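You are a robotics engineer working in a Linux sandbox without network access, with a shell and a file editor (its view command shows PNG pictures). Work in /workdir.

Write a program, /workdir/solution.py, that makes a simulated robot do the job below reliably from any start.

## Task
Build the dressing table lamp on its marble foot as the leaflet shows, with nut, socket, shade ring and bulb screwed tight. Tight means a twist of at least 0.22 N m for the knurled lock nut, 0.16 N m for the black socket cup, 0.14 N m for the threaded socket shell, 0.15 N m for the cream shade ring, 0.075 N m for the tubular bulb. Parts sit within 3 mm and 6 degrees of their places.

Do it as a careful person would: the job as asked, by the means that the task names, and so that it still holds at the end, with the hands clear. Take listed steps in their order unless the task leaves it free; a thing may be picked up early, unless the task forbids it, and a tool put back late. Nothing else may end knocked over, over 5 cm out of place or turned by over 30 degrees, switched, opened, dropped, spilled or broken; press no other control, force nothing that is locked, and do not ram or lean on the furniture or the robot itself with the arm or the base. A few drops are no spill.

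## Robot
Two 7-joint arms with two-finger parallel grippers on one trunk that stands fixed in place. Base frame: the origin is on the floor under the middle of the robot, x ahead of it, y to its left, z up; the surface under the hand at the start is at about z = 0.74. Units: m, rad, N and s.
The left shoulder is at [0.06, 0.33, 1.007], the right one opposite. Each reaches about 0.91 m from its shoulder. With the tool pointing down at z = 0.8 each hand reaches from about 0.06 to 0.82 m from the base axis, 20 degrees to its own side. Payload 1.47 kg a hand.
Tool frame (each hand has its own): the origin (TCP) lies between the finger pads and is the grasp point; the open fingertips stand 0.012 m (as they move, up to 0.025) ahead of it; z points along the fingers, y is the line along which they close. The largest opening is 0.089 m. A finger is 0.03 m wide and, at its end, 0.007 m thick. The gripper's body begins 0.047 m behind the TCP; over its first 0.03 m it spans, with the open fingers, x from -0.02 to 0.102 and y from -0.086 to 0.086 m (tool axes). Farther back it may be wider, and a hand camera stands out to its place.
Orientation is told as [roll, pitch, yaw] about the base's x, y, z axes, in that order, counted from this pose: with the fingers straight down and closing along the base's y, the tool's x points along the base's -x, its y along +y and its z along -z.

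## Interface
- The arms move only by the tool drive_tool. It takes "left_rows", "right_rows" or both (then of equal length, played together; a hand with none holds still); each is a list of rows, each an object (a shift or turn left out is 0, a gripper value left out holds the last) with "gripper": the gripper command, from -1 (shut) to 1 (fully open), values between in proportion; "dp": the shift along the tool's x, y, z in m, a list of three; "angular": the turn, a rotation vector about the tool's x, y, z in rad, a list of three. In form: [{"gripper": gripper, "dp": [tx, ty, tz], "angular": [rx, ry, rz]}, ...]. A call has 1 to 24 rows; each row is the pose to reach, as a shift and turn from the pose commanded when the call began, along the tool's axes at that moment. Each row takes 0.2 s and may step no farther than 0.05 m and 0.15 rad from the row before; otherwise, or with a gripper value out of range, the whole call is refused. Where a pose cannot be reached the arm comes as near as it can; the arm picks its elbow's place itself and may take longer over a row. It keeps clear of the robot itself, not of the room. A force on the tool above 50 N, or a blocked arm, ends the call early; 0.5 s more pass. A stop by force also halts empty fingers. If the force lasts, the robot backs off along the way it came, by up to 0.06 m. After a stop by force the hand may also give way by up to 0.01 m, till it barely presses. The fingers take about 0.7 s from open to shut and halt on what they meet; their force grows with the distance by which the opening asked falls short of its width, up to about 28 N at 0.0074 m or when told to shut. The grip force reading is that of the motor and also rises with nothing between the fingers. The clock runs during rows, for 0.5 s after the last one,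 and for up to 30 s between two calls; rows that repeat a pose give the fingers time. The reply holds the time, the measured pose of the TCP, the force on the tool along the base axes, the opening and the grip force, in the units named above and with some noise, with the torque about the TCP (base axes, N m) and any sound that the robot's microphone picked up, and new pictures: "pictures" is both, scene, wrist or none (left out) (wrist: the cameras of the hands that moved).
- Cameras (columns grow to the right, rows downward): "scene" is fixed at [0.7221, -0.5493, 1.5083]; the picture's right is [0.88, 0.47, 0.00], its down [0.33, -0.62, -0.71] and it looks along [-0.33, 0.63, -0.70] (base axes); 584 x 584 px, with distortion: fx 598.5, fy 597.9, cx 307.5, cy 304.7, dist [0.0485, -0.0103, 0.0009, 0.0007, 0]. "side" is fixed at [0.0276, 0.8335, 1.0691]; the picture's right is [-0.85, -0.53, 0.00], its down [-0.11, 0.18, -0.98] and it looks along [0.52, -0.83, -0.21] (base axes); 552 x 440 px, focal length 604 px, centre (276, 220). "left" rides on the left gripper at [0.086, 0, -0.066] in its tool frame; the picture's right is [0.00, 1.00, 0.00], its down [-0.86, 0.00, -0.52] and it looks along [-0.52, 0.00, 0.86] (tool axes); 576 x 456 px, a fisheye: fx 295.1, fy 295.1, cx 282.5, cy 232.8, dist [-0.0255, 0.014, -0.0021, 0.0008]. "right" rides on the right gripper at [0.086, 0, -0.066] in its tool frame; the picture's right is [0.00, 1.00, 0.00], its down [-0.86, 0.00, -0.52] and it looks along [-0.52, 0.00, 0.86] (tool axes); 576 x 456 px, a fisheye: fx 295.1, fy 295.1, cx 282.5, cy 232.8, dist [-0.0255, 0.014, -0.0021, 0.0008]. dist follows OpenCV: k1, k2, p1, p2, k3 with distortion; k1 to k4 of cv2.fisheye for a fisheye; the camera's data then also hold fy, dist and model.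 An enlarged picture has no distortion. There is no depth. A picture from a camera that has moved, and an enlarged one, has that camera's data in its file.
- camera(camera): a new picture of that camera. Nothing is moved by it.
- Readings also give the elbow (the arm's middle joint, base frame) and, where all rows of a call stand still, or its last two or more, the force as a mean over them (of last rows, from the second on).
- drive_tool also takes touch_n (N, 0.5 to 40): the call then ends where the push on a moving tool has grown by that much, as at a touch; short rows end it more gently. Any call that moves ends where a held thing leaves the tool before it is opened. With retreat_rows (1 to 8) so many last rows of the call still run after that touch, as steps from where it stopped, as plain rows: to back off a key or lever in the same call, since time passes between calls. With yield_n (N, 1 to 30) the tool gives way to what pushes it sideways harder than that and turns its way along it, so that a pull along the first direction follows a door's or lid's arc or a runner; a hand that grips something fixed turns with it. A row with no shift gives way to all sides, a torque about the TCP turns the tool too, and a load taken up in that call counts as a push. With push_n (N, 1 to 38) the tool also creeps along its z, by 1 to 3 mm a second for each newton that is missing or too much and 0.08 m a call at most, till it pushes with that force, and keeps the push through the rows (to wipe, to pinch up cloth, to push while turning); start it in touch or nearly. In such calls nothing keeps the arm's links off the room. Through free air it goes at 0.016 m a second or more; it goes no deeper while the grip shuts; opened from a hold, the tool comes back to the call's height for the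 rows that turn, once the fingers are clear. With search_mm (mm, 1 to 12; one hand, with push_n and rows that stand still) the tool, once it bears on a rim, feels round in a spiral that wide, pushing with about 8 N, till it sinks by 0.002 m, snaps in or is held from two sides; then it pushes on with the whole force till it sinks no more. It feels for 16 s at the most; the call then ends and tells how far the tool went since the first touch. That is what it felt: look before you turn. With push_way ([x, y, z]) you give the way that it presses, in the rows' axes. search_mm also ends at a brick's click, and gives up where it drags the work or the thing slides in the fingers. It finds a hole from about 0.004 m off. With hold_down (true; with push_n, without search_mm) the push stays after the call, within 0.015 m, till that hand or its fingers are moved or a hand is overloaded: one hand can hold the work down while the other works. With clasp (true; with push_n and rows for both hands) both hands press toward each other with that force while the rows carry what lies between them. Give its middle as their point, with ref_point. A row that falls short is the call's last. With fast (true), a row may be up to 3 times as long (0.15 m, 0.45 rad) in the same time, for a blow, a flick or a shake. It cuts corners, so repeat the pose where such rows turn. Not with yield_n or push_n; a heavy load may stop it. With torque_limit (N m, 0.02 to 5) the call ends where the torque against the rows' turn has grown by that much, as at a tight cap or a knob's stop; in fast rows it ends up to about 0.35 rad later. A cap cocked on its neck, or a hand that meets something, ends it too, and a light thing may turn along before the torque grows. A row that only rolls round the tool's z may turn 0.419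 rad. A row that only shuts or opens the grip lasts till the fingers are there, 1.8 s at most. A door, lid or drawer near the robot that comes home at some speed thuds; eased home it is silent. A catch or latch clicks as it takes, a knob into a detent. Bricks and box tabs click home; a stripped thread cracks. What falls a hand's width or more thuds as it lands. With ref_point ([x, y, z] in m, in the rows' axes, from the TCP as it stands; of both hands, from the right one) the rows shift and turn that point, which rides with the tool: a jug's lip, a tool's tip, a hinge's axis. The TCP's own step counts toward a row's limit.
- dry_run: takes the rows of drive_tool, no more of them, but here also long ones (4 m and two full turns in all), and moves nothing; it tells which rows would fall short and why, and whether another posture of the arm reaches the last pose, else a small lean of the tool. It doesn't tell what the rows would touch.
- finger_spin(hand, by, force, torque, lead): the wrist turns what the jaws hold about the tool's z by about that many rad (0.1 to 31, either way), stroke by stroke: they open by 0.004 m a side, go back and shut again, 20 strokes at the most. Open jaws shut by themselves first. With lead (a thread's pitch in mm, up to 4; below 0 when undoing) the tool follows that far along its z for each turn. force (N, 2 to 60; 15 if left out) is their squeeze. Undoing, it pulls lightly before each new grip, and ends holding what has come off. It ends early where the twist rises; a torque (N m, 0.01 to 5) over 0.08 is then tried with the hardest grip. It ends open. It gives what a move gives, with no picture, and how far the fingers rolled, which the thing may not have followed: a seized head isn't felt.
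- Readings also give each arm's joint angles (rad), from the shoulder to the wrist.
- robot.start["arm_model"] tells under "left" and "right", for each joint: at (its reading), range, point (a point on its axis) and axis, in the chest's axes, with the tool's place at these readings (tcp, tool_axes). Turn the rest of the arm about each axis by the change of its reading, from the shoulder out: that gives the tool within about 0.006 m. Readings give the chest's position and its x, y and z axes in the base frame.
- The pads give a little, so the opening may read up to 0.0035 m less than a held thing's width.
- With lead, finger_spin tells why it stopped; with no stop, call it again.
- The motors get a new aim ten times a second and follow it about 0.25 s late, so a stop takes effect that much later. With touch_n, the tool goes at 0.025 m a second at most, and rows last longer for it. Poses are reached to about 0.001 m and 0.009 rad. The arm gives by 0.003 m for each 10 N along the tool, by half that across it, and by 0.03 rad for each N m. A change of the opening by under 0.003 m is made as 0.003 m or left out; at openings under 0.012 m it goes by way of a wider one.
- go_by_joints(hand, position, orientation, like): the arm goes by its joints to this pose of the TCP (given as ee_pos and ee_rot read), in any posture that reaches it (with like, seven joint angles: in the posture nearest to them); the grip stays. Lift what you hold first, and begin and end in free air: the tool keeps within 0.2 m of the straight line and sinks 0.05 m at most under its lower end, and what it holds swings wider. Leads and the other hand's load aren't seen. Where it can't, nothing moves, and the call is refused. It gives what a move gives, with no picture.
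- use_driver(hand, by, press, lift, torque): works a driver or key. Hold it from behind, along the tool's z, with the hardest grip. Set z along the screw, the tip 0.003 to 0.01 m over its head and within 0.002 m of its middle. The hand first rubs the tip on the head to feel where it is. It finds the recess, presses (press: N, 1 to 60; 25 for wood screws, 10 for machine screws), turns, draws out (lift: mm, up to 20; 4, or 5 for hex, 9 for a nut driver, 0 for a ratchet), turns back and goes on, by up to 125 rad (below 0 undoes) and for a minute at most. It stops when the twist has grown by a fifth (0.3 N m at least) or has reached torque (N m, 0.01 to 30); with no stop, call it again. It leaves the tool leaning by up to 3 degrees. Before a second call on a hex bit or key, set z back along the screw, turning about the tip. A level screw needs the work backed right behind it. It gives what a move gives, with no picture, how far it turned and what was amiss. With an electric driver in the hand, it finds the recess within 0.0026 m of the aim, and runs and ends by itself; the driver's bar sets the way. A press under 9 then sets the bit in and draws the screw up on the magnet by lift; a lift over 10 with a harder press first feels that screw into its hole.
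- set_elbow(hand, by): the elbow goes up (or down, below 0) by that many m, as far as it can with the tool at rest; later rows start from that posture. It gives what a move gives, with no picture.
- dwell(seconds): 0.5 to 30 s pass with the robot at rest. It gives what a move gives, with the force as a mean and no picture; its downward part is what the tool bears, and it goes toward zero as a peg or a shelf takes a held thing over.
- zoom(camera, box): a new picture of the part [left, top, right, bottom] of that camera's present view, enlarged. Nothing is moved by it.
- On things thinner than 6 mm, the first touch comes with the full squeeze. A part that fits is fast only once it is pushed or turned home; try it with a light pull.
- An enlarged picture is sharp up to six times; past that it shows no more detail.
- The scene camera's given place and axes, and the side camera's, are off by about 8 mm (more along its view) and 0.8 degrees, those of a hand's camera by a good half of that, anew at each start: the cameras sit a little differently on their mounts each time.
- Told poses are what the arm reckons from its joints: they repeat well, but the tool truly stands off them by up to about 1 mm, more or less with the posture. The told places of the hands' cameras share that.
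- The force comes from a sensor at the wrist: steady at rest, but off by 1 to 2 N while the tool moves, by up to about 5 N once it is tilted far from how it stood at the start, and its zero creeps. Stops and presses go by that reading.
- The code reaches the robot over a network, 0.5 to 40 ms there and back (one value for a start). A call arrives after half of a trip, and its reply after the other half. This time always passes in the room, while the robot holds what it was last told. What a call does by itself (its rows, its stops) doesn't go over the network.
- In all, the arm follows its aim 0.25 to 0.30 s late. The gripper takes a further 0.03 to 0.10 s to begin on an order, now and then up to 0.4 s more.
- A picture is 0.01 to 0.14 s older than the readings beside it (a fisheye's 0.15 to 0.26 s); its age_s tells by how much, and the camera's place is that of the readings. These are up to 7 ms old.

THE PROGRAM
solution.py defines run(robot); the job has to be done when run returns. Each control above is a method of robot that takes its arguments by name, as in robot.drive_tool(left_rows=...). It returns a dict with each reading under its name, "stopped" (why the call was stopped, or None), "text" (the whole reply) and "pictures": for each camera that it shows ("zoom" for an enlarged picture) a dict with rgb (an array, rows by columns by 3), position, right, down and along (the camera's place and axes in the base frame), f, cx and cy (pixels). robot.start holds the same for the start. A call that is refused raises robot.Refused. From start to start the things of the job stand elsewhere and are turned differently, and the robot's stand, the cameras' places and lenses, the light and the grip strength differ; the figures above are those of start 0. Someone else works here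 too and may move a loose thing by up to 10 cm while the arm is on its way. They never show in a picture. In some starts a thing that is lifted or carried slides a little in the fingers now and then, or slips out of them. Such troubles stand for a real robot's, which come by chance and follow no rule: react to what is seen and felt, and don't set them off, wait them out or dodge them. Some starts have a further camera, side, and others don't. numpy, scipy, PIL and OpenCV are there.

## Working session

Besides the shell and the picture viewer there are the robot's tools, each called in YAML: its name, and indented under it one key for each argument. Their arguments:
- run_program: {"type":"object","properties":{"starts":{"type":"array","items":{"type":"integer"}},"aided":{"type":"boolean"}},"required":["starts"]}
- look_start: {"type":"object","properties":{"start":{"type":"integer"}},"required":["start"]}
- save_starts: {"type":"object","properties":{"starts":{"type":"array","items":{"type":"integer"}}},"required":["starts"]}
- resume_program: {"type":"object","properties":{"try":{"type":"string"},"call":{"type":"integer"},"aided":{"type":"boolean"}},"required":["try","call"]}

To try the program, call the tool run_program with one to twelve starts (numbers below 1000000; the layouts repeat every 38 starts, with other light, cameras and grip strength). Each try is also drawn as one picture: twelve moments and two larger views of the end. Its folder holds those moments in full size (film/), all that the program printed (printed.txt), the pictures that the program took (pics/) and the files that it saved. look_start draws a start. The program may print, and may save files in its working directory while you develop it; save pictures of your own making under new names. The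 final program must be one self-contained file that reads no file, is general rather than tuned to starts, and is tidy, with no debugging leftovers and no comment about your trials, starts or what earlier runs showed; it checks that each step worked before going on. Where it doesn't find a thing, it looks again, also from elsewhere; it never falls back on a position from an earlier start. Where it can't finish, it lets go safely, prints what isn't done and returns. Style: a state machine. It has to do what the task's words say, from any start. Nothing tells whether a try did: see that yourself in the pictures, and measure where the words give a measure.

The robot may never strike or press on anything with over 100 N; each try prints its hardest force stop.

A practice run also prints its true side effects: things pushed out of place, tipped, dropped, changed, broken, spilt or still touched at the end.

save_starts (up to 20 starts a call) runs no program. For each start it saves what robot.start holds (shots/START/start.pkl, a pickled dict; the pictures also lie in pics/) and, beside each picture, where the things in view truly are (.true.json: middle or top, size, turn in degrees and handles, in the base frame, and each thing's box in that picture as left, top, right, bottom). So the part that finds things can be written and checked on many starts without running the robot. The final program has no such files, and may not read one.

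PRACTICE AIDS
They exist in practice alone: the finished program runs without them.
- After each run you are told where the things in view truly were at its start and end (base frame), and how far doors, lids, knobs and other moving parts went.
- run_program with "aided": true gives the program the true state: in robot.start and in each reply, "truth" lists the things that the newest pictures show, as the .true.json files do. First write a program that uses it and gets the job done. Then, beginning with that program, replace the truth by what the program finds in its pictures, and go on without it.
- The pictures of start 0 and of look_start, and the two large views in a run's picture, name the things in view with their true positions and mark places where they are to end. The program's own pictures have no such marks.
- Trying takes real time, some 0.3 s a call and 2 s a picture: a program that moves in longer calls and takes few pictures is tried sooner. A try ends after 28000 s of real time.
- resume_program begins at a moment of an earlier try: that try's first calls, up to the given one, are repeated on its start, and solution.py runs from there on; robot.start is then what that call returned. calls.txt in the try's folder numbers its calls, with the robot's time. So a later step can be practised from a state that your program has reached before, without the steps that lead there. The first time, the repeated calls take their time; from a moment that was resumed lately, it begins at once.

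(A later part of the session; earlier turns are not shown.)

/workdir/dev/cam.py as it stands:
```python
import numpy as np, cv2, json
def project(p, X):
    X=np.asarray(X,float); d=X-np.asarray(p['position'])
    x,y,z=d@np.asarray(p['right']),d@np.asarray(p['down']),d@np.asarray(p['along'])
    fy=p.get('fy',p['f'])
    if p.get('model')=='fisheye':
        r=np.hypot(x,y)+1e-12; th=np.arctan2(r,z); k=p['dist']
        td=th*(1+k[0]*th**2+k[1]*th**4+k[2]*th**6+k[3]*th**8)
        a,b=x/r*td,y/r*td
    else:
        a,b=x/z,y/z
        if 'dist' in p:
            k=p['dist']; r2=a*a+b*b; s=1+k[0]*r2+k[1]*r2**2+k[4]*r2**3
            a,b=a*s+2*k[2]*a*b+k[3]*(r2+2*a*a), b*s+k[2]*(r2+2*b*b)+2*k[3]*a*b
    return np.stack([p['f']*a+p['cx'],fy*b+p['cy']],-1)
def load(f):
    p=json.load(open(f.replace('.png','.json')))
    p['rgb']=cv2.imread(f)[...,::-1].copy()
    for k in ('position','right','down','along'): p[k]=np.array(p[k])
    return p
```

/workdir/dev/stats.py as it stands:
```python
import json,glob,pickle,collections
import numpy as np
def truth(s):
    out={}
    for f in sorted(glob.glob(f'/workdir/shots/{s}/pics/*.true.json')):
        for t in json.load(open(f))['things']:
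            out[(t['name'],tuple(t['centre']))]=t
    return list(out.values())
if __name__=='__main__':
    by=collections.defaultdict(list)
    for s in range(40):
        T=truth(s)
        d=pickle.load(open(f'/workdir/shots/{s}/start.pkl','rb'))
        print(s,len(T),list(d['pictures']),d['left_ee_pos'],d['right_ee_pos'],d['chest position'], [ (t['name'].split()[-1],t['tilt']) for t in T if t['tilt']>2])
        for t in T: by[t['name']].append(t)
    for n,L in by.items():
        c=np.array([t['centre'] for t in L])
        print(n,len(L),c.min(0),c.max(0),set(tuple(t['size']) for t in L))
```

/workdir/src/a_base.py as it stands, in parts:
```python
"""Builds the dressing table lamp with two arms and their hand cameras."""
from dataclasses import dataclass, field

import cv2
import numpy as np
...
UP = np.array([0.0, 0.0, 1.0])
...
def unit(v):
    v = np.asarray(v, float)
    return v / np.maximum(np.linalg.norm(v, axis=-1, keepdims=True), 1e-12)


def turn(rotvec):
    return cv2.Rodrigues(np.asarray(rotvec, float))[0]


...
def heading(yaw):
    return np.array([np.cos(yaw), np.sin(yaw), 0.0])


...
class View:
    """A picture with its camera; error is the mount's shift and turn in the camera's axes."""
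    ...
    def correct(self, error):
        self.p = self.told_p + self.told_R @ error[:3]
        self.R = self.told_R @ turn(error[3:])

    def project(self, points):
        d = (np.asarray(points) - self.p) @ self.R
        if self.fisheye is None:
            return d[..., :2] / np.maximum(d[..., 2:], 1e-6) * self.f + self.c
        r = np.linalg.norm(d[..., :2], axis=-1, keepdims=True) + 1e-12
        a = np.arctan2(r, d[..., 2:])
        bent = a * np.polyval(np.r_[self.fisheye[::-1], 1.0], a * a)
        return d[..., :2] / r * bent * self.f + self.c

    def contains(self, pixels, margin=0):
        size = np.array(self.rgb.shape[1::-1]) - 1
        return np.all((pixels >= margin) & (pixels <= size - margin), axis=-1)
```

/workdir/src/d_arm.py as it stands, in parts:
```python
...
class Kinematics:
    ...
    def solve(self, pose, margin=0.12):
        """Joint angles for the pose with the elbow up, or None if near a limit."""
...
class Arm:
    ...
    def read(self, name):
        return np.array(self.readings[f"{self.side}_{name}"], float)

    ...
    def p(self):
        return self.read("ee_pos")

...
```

View /workdir/dev/m1.png

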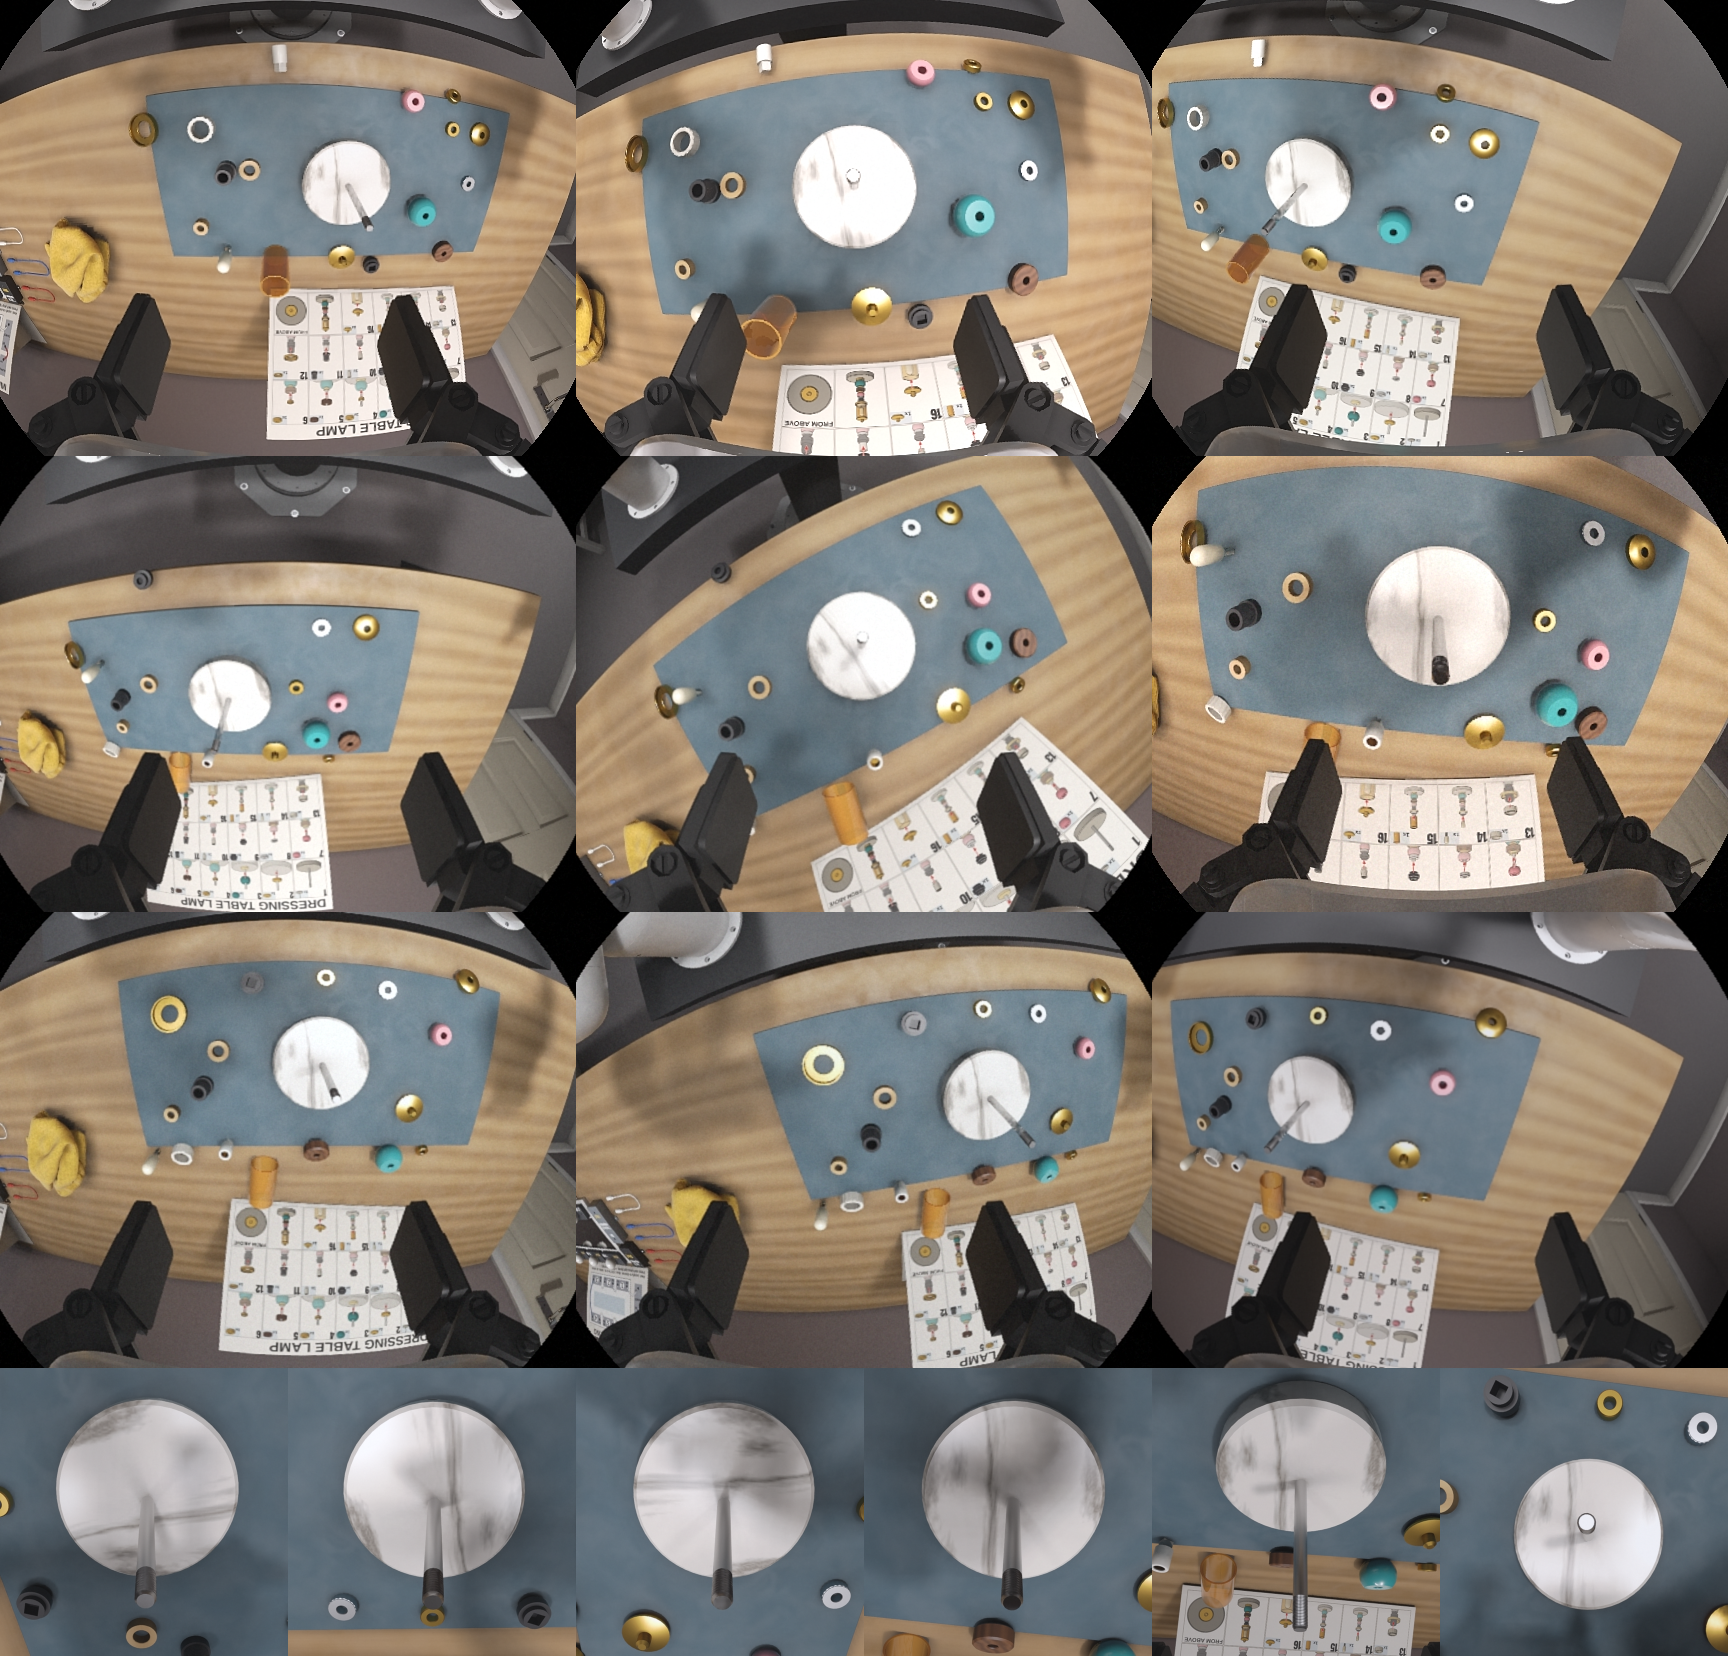

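```bash
cd /workdir; cat > src/b_parts.py <<'E'


# ---------------------------------------------------------------- shapes of the things

class Shape:
    """A turned shape: an outline of (radius, height) in mm, anticlockwise, and maybe a square.

    The square is (half width, low, high) in mm: a peg, or a socket's mouth if low == high.
    The shape's own frame has its origin on the axis at half its height.
    """

    CELL = 0.0004

    def __init__(self, name, colour, outline, square=None, symmetric=False):
        self.name, self.colour, self.symmetric = name, colour, symmetric
        self.outline = np.array(outline, float) / 1000
        self.radius, self.height = self.outline.max(axis=0)
        self.outline[:, 1] -= self.height / 2
        self.square = square and np.array(square) / 1000 - [0, self.height / 2, self.height / 2]
        self.size = np.hypot(self.radius, self.height / 2)
        run = np.roll(self.outline, -1, axis=0) - self.outline
        self.normals = unit(run[:, ::-1] * [1, -1])
        self.sharp = np.sum(self.normals * np.roll(self.normals, 1, axis=0), axis=1) < 0.82
        self.solid = self._raster()
        around = np.linspace(0, 2 * np.pi, 36, endpoint=False)
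        self.rings = [self._at(r, z, around) for r, z in self.outline]
        if self.square is not None:
            half, low, high = self.square
            corners = np.pi / 4 + np.arange(4) * np.pi / 2
            self.corners = [self._at(half * np.sqrt(2), z, corners) for z in (low, high)]
        self.points = np.vstack(self.rings + ([] if self.square is None else self.corners))

    @staticmethod
    def _at(r, z, angle):
        return np.stack(np.broadcast_arrays(r * np.cos(angle), r * np.sin(angle), z), axis=-1)

    def _raster(self):
        solid = np.zeros((int(self.height / self.CELL) + 5, int(self.radius / self.CELL) + 5),
                         np.uint8)
        cells = (self.outline + [0, self.height / 2]) / self.CELL + [0, 2]
        cv2.fillPoly(solid, [np.round(cells * 8).astype(np.int32)], 1, shift=3)
        return cv2.erode(solid, np.ones((3, 3), np.uint8)) > 0

    def _hidden(self, points, eye):
        steps = np.arange(0.0008, min(2 * self.size, 0.1), 0.0007)[:, None]
        walk = points[:, None] + steps * unit(eye - points)[:, None]
        rows = np.round((walk[..., 2] + self.height / 2) / self.CELL + 2).astype(int)
        columns = np.round(np.hypot(walk[..., 0], walk[..., 1]) / self.CELL).astype(int)
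        return self.solid[np.clip(rows, 0, len(self.solid) - 1),
                          np.minimum(columns, self.solid.shape[1] - 1)].any(axis=1)

    def edges(self, eye, spacing):
        """Points on the edges seen from eye: places, directions, and which lie on an outline."""
        places, directions, outer = [], [], []

        def line(a, b, is_outer):
            n = int(np.linalg.norm(b - a) / spacing + 0.5)
            places.append(a + (np.arange(n)[:, None] + 0.5) / max(n, 1) * (b - a))
            directions.append(np.tile(unit(b - a), (n, 1)))
            outer.append(np.full(n, is_outer))

        far, side = np.hypot(eye[0], eye[1]) + 1e-9, np.arctan2(eye[1], eye[0])
        for i, (r, z) in enumerate(self.outline):
            (nr, nz), end = self.normals[i], self.outline[(i + 1) % len(self.outline)]
            grazing = (nr * r - nz * (eye[2] - z)) / (nr * far) if abs(nr) > 1e-6 else 2.0
            if abs(grazing) < 1 and nr > 0:
                for angle in side + np.arccos(grazing) * np.array([1, -1]):
                    line(self._at(r, z, angle), self._at(*end, angle), True)
            angle = side + np.linspace(0, 2 * np.pi, int(2 * np.pi * r / spacing), endpoint=False)
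            facing = [n[0] * (far * np.cos(angle - side) - r) + n[1] * (eye[2] - z) > 0
                      for n in self.normals[[i - 1, i]]]
            rim = facing[0] != facing[1]
            keep = rim | (facing[0] & self.sharp[i])
            places.append(self._at(r, z, angle[keep]))
            directions.append(self._at(1, 0, angle[keep] + np.pi / 2))
            outer.append(rim[keep])
        if self.square is not None:
            low, high = self.corners
            is_peg = self.square[1] < self.square[2]
            flanks = [(low[i - 1] + low[i])[:2] @ (eye - low[i])[:2] > 0 for i in range(4)]
            end_seen = eye[2] < self.square[1] or not is_peg
            for i in range(4):
                if flanks[i] or end_seen:
                    line(low[i - 1], low[i], flanks[i] != end_seen or not is_peg)
                if flanks[i] or flanks[(i + 1) % 4]:
                    line(low[i], high[i], flanks[i] != flanks[(i + 1) % 4])
        places, directions, outer = map(np.concatenate, (places, directions, outer))
        seen = ~self._hidden(places, eye)
        return places[seen], directions[seen], outer[seen]


def barrel(radius, height, bore):
    """Outline of a ball with flat ends and a countersunk bore."""
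    top = np.arcsin(height / 2 / radius)
    arc = [(radius * np.cos(a), height / 2 + radius * np.sin(a)) for a in np.linspace(-top, top, 9)]
    return [(bore + 1, 0), *arc, (bore + 1, height), (bore, height - 1), (bore, 1)]


def washer(radius, height, bore, bevel):
    return [(bore, 0), (radius - bevel, 0), (radius, bevel), (radius, height - bevel),
            (radius - bevel, height), (bore, height)]


FOOT = Shape("marble foot", "white", [(0, 0), (70, 0), (70, 23), (67, 26), (5, 26), (5, 151.5),
                                      (3.7, 153), (0, 153)])
PLINTH = Shape("brass plinth", "brass", [(6, 0), (21, 0), (21, 8), (12, 12), (6, 12)])
BALL = Shape("teal ball", "teal", barrel(26, 36, 5.8), symmetric=True)
SPACER = Shape("brass spacer", "brass", washer(12.5, 10, 6, 1), symmetric=True)
DRUM = Shape("walnut drum", "walnut", washer(22, 18, 5.8, 2), symmetric=True)
BEAD = Shape("pink bead", "pink", barrel(18, 22, 5.8), symmetric=True)
NUT = Shape("lock nut", "white", washer(13.8, 10, 5.8, 0.6), symmetric=True)
CUP = Shape("socket cup", "black", [(5.8, 0), (12, 0), (12, 8), (16, 8), (16, 18), (12, 18),
                                    (12, 24), (0, 24), (0, 10), (5.8, 10)], square=(6.7, 24, 24))
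CORE = Shape("porcelain core", "white", [(0, 12), (10.5, 12), (10.5, 39), (9.5, 40), (6.3, 40),
                                         (6.3, 25), (0, 25)], square=(6, 0, 12))
SHELL = Shape("socket shell", "black", [(12.7, 0), (16, 0), (16, 10), (13.3, 10), (13.3, 35),
                                        (12.5, 36), (8, 36), (8, 33), (11.3, 33), (11.3, 6),
                                        (12.7, 6)])
DISH = Shape("gallery dish", "brass", [(14.5, 0), (28, 0), (28, 10), (25.5, 10), (25.5, 3),
                                       (14.5, 3)])
RING = Shape("shade ring", "white", washer(19.6, 19, 14.2, 0.6), symmetric=True)
BULB = Shape("bulb", "white", [(0, 0), (4.7, 0), (5.7, 2), (5.7, 21), (11, 30), (11, 58),
                               (10, 62.2), (7.5, 65.5), (4, 67.5), (0, 68)])
CHIMNEY = Shape("glass chimney", "amber", [(22, 0), (24, 0), (24, 85), (22, 85)], symmetric=True)
CROWN = Shape("brass crown", "brass", [(0, 0), (19.5, 0), (21, 1.5), (21, 7), (25, 7), (25, 9.5),
                                       (7, 14), (7, 25), (4, 28), (0, 28)])
WIDE_STAND = Shape("wide stand", "beech", [(9, 0), (15.5, 0), (15.5, 10), (9, 10)], symmetric=True)
SLIM_STAND = Shape("slim stand", "beech", [(6.5, 0), (13, 0), (13, 12), (6.5, 12)], symmetric=True)


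@dataclass(eq=False)
class Thing:
    """A shape at a place: p is its middle, R its axes, match how well the pictures bear it out."""
    shape: Shape
    p: np.ndarray
    R: np.ndarray = field(default_factory=lambda: np.eye(3))
    match: float = 0.0

    @property
    def axis(self):
        """Its upward axis; either end may count as the top of a symmetric thing."""
        return self.R[:, 2] * (-1 if self.shape.symmetric and self.R[2, 2] < 0 else 1)

    @property
    def tilt(self):
        return np.arccos(np.clip(self.axis[2], -1, 1))

    @property
    def points(self):
        return self.p + self.shape.points @ self.R.T

    def moved(self, shift=0.0, rotvec=(0, 0, 0)):
        return Thing(self.shape, self.p + shift, turn(rotvec) @ self.R, self.match)

    def edges(self, view, spacing):
        places, directions, outer = self.shape.edges((view.p - self.p) @ self.R, spacing)
        return self.p + places @ self.R.T, directions @ self.R.T, outer

    def cover(self, view):
        """The pixels that it covers, holes included."""
        mask = np.zeros(view.rgb.shape[:2], np.uint8)
        rings = self.shape.rings
        pieces = [np.vstack(pair) for pair in zip(rings, rings[1:] + rings[:1])]
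        if self.shape.square is not None:
            pieces.append(np.vstack(self.shape.corners))
        for piece in pieces:
            pixels = np.clip(view.project(self.p + piece @ self.R.T), -4000, 4000)
            cv2.fillConvexPoly(mask, cv2.convexHull(np.round(pixels).astype(np.int32)), 1)
        return mask > 0


# ---------------------------------------------------------------- fitting shapes to edges

class EdgeTrace:
    """What a picture shows across each edge of a thing, within reach (m) to either side."""

    def __init__(self, thing, view, reach, wanted=None):
        places, directions, outer = thing.edges(view, max(0.0012, thing.shape.size / 22))
        pixels = view.project(places)
        keep = view.contains(pixels, 3) & (True if wanted is None else wanted(places))
        self.share_seen = keep.mean()
        self.places, pixels = places[keep], pixels[keep]
        along = view.project(self.places + 1e-4 * directions[keep]) - pixels
        self.scale = view.f[0] / np.linalg.norm(thing.p - view.p)
        self.weight = (np.where(outer[keep], 1.0, 0.5)
                       * np.minimum(np.linalg.norm(along, axis=1) / (0.5e-4 * self.scale), 1.0))
        along = unit(along)
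        normal = along[:, ::-1] * [1, -1]
        self.slope = np.stack([np.sum((view.project(self.places + 1e-4 * e) - pixels) * normal, 1)
                               for e in np.eye(3)], axis=1) / (1e-4 * self.scale)
        grain = max(0.7, 0.00012 * self.scale)
        steps = grain * np.arange(-int(reach * self.scale / grain) - 3,
                                  int(reach * self.scale / grain) + 4)
        self.offsets = steps[2:-2] / self.scale
        self.strength = np.zeros((len(pixels), len(self.offsets)))
        self.peaks = np.zeros_like(self.strength) + self.offsets
        if len(pixels):
            self._read(view, pixels[:, None] + steps[:, None] * normal[:, None],
                       2 * grain * along[:, None])

    def _read(self, view, grid, along):
        left, middle, right = (
            cv2.remap(view.tones, (grid + k * along).astype(np.float32), None, cv2.INTER_LINEAR,
                      borderMode=cv2.BORDER_REPLICATE) for k in (-1, 0, 1))
        tones = (left + middle + right) / 3
        step = np.linalg.norm(tones[:, 2:] - tones[:, :-2], axis=2)
        skew = np.linalg.norm(right - left, axis=2)[:, 2:-2] / 2
        before, at, after = step[:, :-2], step[:, 1:-1], step[:, 2:]
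        crest = (at >= before) & (at > after)
        self.strength = crest * at ** 2 / (at ** 2 + 0.05 ** 2 + 2 * skew ** 2)
        bend = np.minimum(before - 2 * at + after, -1e-6)
        self.peaks += crest * (before - after) / (2 * bend) * (self.offsets[1] - self.offsets[0])

    def pull(self, moved, width):
        """For each edge point, where the picture's edge lies, and how much that counts."""
        near = self.strength ** 2 * np.exp(-0.5 * ((self.peaks - moved[:, None]) / width) ** 2)
        total = near.sum(axis=1) + 1e-9
        return (near * self.peaks).sum(axis=1) / total, self.weight * total / (total + 0.3)

    def match(self, width=0.0005):
        if not len(self.weight):
            return 0.0
        near = self.strength * np.exp(-0.5 * (self.peaks / width) ** 2)
        return float(np.average(near.max(axis=1), weights=self.weight + 1e-9))


def fit(thing, views, reach=0.004, slack=(0.02,) * 3 + (0.5,) * 3, axes=np.eye(3), wanted=None,
        mount_error=None):
    """Moves the thing till its edges lie on those in the views.

    slack tells how far it may well shift along and turn about the given axes.
    With mount_error, that array is fitted too, and the views are corrected by it.
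    """
    spread = np.r_[slack, [] if mount_error is None else [0.01] * 3 + [0.02] * 3]
    stiffness, gone = (0.0008 / spread) ** 2, np.zeros(len(spread))
    widths = [w for w in (0.004, 0.002, 0.001) if w < reach] + [0.0005, 0.0003]
    for width in widths:
        traces = [EdgeTrace(thing, view, 3 * width, wanted) for view in views]
        slopes = []
        for trace, view in zip(traces, views):
            columns = [trace.slope @ axes, np.cross(trace.places - thing.p, trace.slope) @ axes]
            if mount_error is not None:
                columns += [-trace.slope @ view.R,
                            -np.cross(trace.places - view.p, trace.slope) @ view.R]
            slopes.append(np.hstack(columns))
        jac, x = np.vstack(slopes), np.zeros(len(spread))
        for _ in range(8):
            pulls = [trace.pull(slope @ x, width) for trace, slope in zip(traces, slopes)]
            goal, weight = (np.concatenate(column) for column in zip(*pulls))
            hold = stiffness * (width / 0.0005)
            x = np.linalg.solve(jac.T @ (weight[:, None] * jac) + np.diag(hold),
                                jac.T @ (weight * goal) - hold * gone)
        gone += x
        thing = thing.moved(axes @ x[:3], axes @ x[3:6])
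        if mount_error is not None:
            mount_error += x[6:]
            for view in views:
                view.correct(mount_error)
    thing.match = np.mean([EdgeTrace(thing, view, 0.0015, wanted).match() for view in views])
    return thing
E
python3 - <<'E'
s=open('/workdir/src/a_base.py').read()
s=s.replace("from dataclasses import dataclass, field\n","from dataclasses import dataclass, field\nfrom functools import cached_property\n")
s=s.replace('''    def project(self, points):''','''    @cached_property
    def tones(self):
        """Smoothed logarithmic colours, so that edges count alike in light and shade."""
        return cv2.GaussianBlur(np.log(self.rgb.astype(np.float32) + 25), (0, 0), 0.9)

    def project(self, points):''')
open('/workdir/src/a_base.py','w').write(s)
E
cat > dev/S.py <<'E'
"""loads src pieces into one namespace for offline tests"""
import glob,pickle,time,sys
for _f in sorted(glob.glob('/workdir/src/*.py')): exec(compile(open(_f).read(),_f,'exec'))
np.set_printoptions(precision=4,suppress=True,linewidth=160)
from cam import load
from stats import truth
SH={'plinth':PLINTH,'ball':BALL,'spacer':SPACER,'drum':DRUM,'bead':BEAD,'nut':NUT,'cup':CUP,'core':CORE,'shell':SHELL,'dish':DISH,'ring':RING,'bulb':BULB,'chimney':CHIMNEY,'crown':CROWN,'foot':FOOT}
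def from_truth(t,az=0):
    R=turn(UP*np.radians(t['yaw']))
    if t['tilt']: R=turn(heading(az)*np.radians(t['tilt']))@R
    return Thing(SH[t['name'].split()[-1]],np.array(t['centre'],float),R)
def draw(view,things,size=None,crop=None,gain=1.0,label=None):
    im=np.clip(255*(view.rgb/255.)**(1/gain),0,255).astype(np.uint8); o=np.zeros(2); k=1.0
    if crop is not None:
        c=view.project(things[0].p if not isinstance(crop,tuple) else crop[0]); r=crop if not isinstance(crop,tuple) else crop[1]
        h=r*view.f[0]/np.linalg.norm((things[0].p if not isinstance(crop,tuple) else crop[0])-view.p)*1.1; k=size/(2*h); o=c-h
        im=cv2.warpAffine(im,np.array([[k,0,-o[0]*k],[0,k,-o[1]*k]]),(size,size))
    elif size: k=size/im.shape[1]; im=cv2.resize(im,None,fx=k,fy=k,interpolation=cv2.INTER_AREA)
    for t in things:
        X,_,out=t.edges(view,0.002)
        for u,b in zip((view.project(X)-o)*k,out):
            if np.abs(u).max()<5000: cv2.circle(im,tuple(np.round(u*16).astype(int).tolist()),12,(255,0,0) if b else (0,255,0),-1,cv2.LINE_AA,4)
    if label: cv2.putText(im,label,(2,13),cv2.FONT_HERSHEY_SIMPLEX,0.45,(255,0,255),1,cv2.LINE_AA)
    return im
def tile(ims,n,out='/workdir/dev/m1.png'):
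    ims=list(ims); h=max(i.shape[0] for i in ims); w=max(i.shape[1] for i in ims)
    ims=[np.pad(i,((0,h-i.shape[0]),(0,w-i.shape[1]),(0,0))) for i in ims]
    while len(ims)%n: ims.append(ims[0]*0)
    cv2.imwrite(out,np.vstack([np.hstack(ims[i:i+n]) for i in range(0,len(ims),n)])[...,::-1])
E
cat > dev/t3.py <<'E'
from S import *
for s in (0,1,2,5):
    D=pickle.load(open(f'/workdir/runs/012_start{s}/data.pkl','rb'))
    for side in('left','right'):
        e=np.zeros(6); V=[View(p,e) for p in D['cal_'+side]]
        F=Thing(FOOT,D['foot']+[0.003,0.002,0.0765]); t=time.time()
        for k in range(2): F=fit(F,V,0.008 if k==0 else 0.002,slack=(0.02,)*3+(1e-5,)*3,mount_error=e)
        each=[fit(F,[v],0.002,slack=(0.02,0.02,1e-5)+(1e-5,)*3).p[:2]-F.p[:2] for v in V]
        print(s,side,(F.p-D['foot']-[0,0,0.0765])*1000,e[:3]*1000,np.degrees(e[3:]),round(F.match,2),np.abs(each).max().round(5),round(time.time()-t,1))
tile([draw(v,[F]) for v in V[1:]][::2],3)
E
cd dev; python3 t3.py
```

```text
0 left [0.0406 0.7744 0.5617] [0.379  1.6584 2.8079] [-0.4713  0.3335 -0.3564] 0.82 0.00021 0.4
0 right [-0.9369 -0.1635 -0.6814] [ 4.1745 -2.1967  2.1387] [-0.1565  0.046   0.1952] 0.77 0.00028 0.4
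1 left [-0.9371  0.4417  2.0898] [-3.8065 -0.0634 -2.0557] [-0.81   -0.2989  0.8511] 0.66 0.00317 0.4
1 right [0.852  0.3866 0.3208] [-3.5488 -0.4602  9.9388] [ 0.1726 -0.2252 -0.3359] 0.77 0.0005 0.3
2 left [-0.0239  0.0158  0.5362] [ 1.0394 -6.0621 -4.0814] [ 0.0223 -0.2099  0.4683] 0.74 0.0004 0.3
2 right [-1.3371  0.1848  0.047 ] [ 2.2724 -3.8727  8.2833] [-0.146  -0.1217  0.2349] 0.73 0.0005 0.3
5 left [0.2304 2.1436 0.646 ] [ 2.0981 -3.9853  1.1259] [-0.1554 -0.4687  0.1091] 0.79 0.00016 0.3
5 right [0.2329 0.1027 1.4408] [1.3399 1.0108 6.3642] [-0.2883 -0.2694  0.0647] 0.74 0.00108 0.3
```

View /workdir/dev/m1.png

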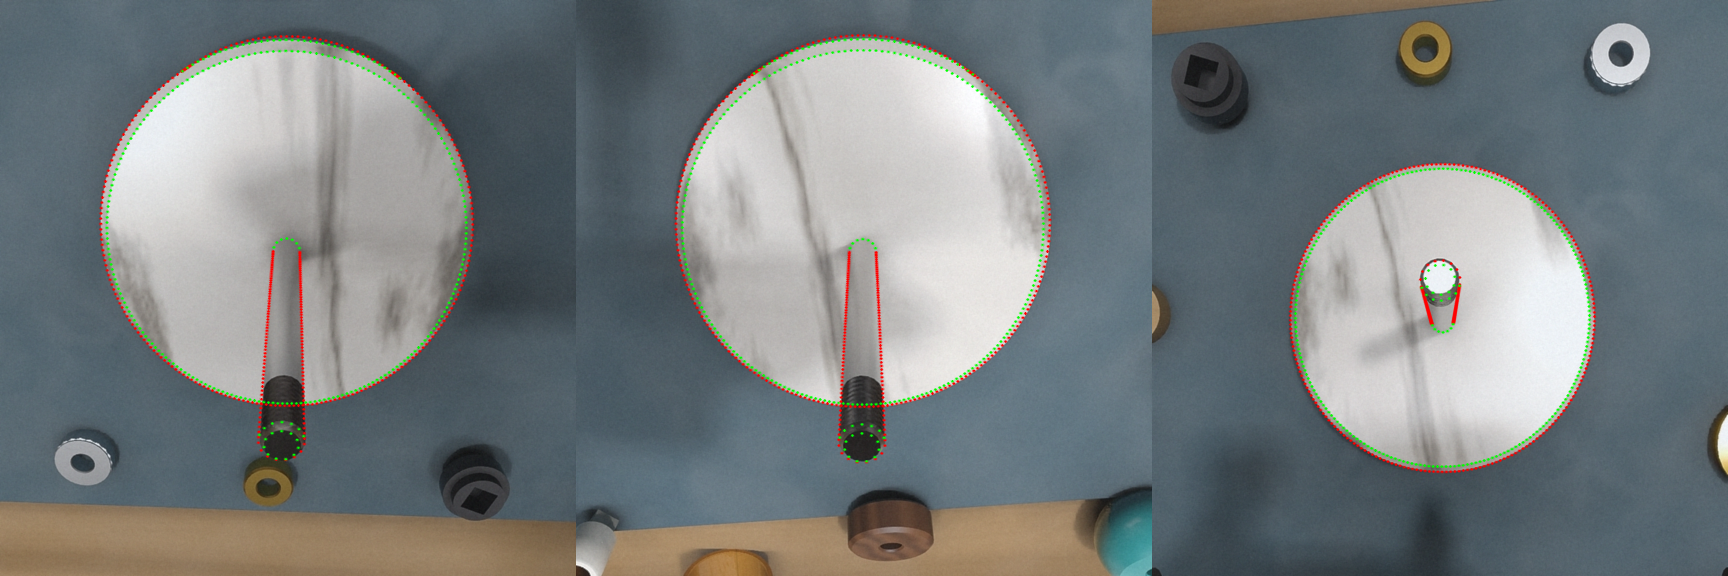

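```bash
cd /workdir && ls -la . src dev && cat src/a_base.py
```

```text
.:
total 56
drwxr-xr-x  9 agent agent  4096 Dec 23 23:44 .
drwxr-xr-x 22 root  root   4096 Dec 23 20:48 ..
drwxr-xr-x  2 agent agent  4096 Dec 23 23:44 data
drwxr-xr-x  3 agent agent  4096 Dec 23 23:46 dev
drwxr-xr-x  2 agent agent  4096 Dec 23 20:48 pics
drwxr-xr-x 15 agent agent  4096 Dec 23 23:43 runs
drwxr-xr-x 42 agent agent  4096 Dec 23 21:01 shots
-rw-r--r--  1 agent agent 12505 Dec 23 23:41 solution.py
drwxr-xr-x  2 agent agent  4096 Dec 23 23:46 src
drwxr-xr-x  3 agent agent  4096 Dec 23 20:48 start0

dev:
total 1364
drwxr-xr-x 3 agent agent    4096 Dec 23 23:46 .
drwxr-xr-x 9 agent agent    4096 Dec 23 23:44 ..
-rw-r--r-- 1 agent agent    1999 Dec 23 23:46 S.py
drwxr-xr-x 2 agent agent    4096 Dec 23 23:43 __pycache__
-rw-r--r-- 1 agent agent     850 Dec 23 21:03 cam.py
-rw-r--r-- 1 agent agent    2201 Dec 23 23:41 collect1.py
-rw-r--r-- 1 agent agent    1584 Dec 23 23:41 devlog.py
-rw-r--r-- 1 agent agent 1335400 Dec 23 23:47 m1.png
-rw-r--r-- 1 agent agent     664 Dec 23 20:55 mont.py
-rw-r--r-- 1 agent agent    4214 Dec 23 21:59 mot.py
-rw-r--r-- 1 agent agent     804 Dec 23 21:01 stats.py
-rw-r--r-- 1 agent agent     620 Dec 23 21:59 t1.py
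-rw-r--r-- 1 agent agent     427 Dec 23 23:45 t2.py
-rw-r--r-- 1 agent agent     655 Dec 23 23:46 t3.py

src:
total 36
drwxr-xr-x 2 agent agent  4096 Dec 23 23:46 .
drwxr-xr-x 9 agent agent  4096 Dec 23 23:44 ..
-rw-r--r-- 1 agent agent  3989 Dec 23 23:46 a_base.py
-rw-r--r-- 1 agent agent 13834 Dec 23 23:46 b_parts.py
-rw-r--r-- 1 agent agent  6573 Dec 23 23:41 d_arm.py
"""Builds the dressing table lamp with two arms and their hand cameras."""
from dataclasses import dataclass, field
from functools import cached_property

import cv2
import numpy as np
from scipy import ndimage
from scipy.spatial.transform import Rotation

UP = np.array([0.0, 0.0, 1.0])
TOOL_DOWN = np.diag([-1.0, 1.0, -1.0])
FULL_GAP = 0.089


class Trouble(Exception):
    """A step did not work out and may be tried again."""


class GiveUp(Exception):
    """The job cannot be finished."""


# ---------------------------------------------------------------- geometry

def unit(v):
    v = np.asarray(v, float)
    return v / np.maximum(np.linalg.norm(v, axis=-1, keepdims=True), 1e-12)


def turn(rotvec):
    return cv2.Rodrigues(np.asarray(rotvec, float))[0]


def turn_between(a, b):
    """Rotation vector that takes the frame a to the frame b, in a's axes."""
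    return Rotation.from_matrix(a.T @ b).as_rotvec()


def wrap(angle, period=2 * np.pi):
    return (angle + period / 2) % period - period / 2


def heading(yaw):
    return np.array([np.cos(yaw), np.sin(yaw), 0.0])


def frame_about(axis, towards=(1.0, 0.0, 0.0)):
    """A frame with z along axis and x as near to towards as it can be."""
    x = np.asarray(towards, float) - np.dot(towards, axis) * axis
    if np.linalg.norm(x) < 1e-6:
        x = np.cross(axis, (0.3, 0.9, 0.1))
    x = unit(x)
    return np.stack([x, np.cross(axis, x), axis], axis=1)


def tool_frame(yaw, lean=0.0):
    """Tool axes with a level closing line; a positive lean lowers the camera's side."""
    return turn(UP * yaw) @ turn((0, -lean, 0)) @ TOOL_DOWN


def tip_reach(gap):
    """How far the fingertips stand ahead of the TCP: they swing on a linkage."""
    return np.sqrt(0.055 ** 2 - (gap / 2 - 0.009) ** 2) - 0.0295


@dataclass
class Pose:
    """A tool pose. The yaw is not wrapped, so it also tells how the wrist is wound."""
    p: np.ndarray
    yaw: float
    lean: float = 0.0

    @property
    def R(self):
        return tool_frame(self.yaw, self.lean)

    def shifted(self, by):
        return Pose(self.p + by, self.yaw, self.lean)

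    def at_height(self, z):
        return self.shifted(UP * (z - self.p[2]))

    def towards(self, other, s):
        return Pose(self.p + s * (other.p - self.p), self.yaw + s * (other.yaw - self.yaw),
                    self.lean + s * (other.lean - self.lean))


class View:
    """A picture with its camera; error is the mount's shift and turn in the camera's axes."""

    def __init__(self, picture, error):
        self.rgb = picture.get("rgb")
        self.told_p = np.asarray(picture["position"], float)
        axes = np.stack([picture["right"], picture["down"], picture["along"]], axis=1)
        self.told_R = Rotation.from_matrix(axes).as_matrix()
        self.f = np.array([picture["f"], picture.get("fy", picture["f"])], float)
        self.c = np.array([picture["cx"], picture["cy"]], float)
        self.fisheye = picture["dist"] if picture.get("model") == "fisheye" else None
        self.correct(error)

    def correct(self, error):
        self.p = self.told_p + self.told_R @ error[:3]
        self.R = self.told_R @ turn(error[3:])

    @cached_property
    def tones(self):
        """Smoothed logarithmic colours, so that edges count alike in light and shade."""
        return cv2.GaussianBlur(np.log(self.rgb.astype(np.float32) + 25), (0, 0), 0.9)

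    def project(self, points):
        d = (np.asarray(points) - self.p) @ self.R
        if self.fisheye is None:
            return d[..., :2] / np.maximum(d[..., 2:], 1e-6) * self.f + self.c
        r = np.linalg.norm(d[..., :2], axis=-1, keepdims=True) + 1e-12
        a = np.arctan2(r, d[..., 2:])
        bent = a * np.polyval(np.r_[self.fisheye[::-1], 1.0], a * a)
        return d[..., :2] / r * bent * self.f + self.c

    def contains(self, pixels, margin=0):
        size = np.array(self.rgb.shape[1::-1]) - 1
        return np.all((pixels >= margin) & (pixels <= size - margin), axis=-1)
```

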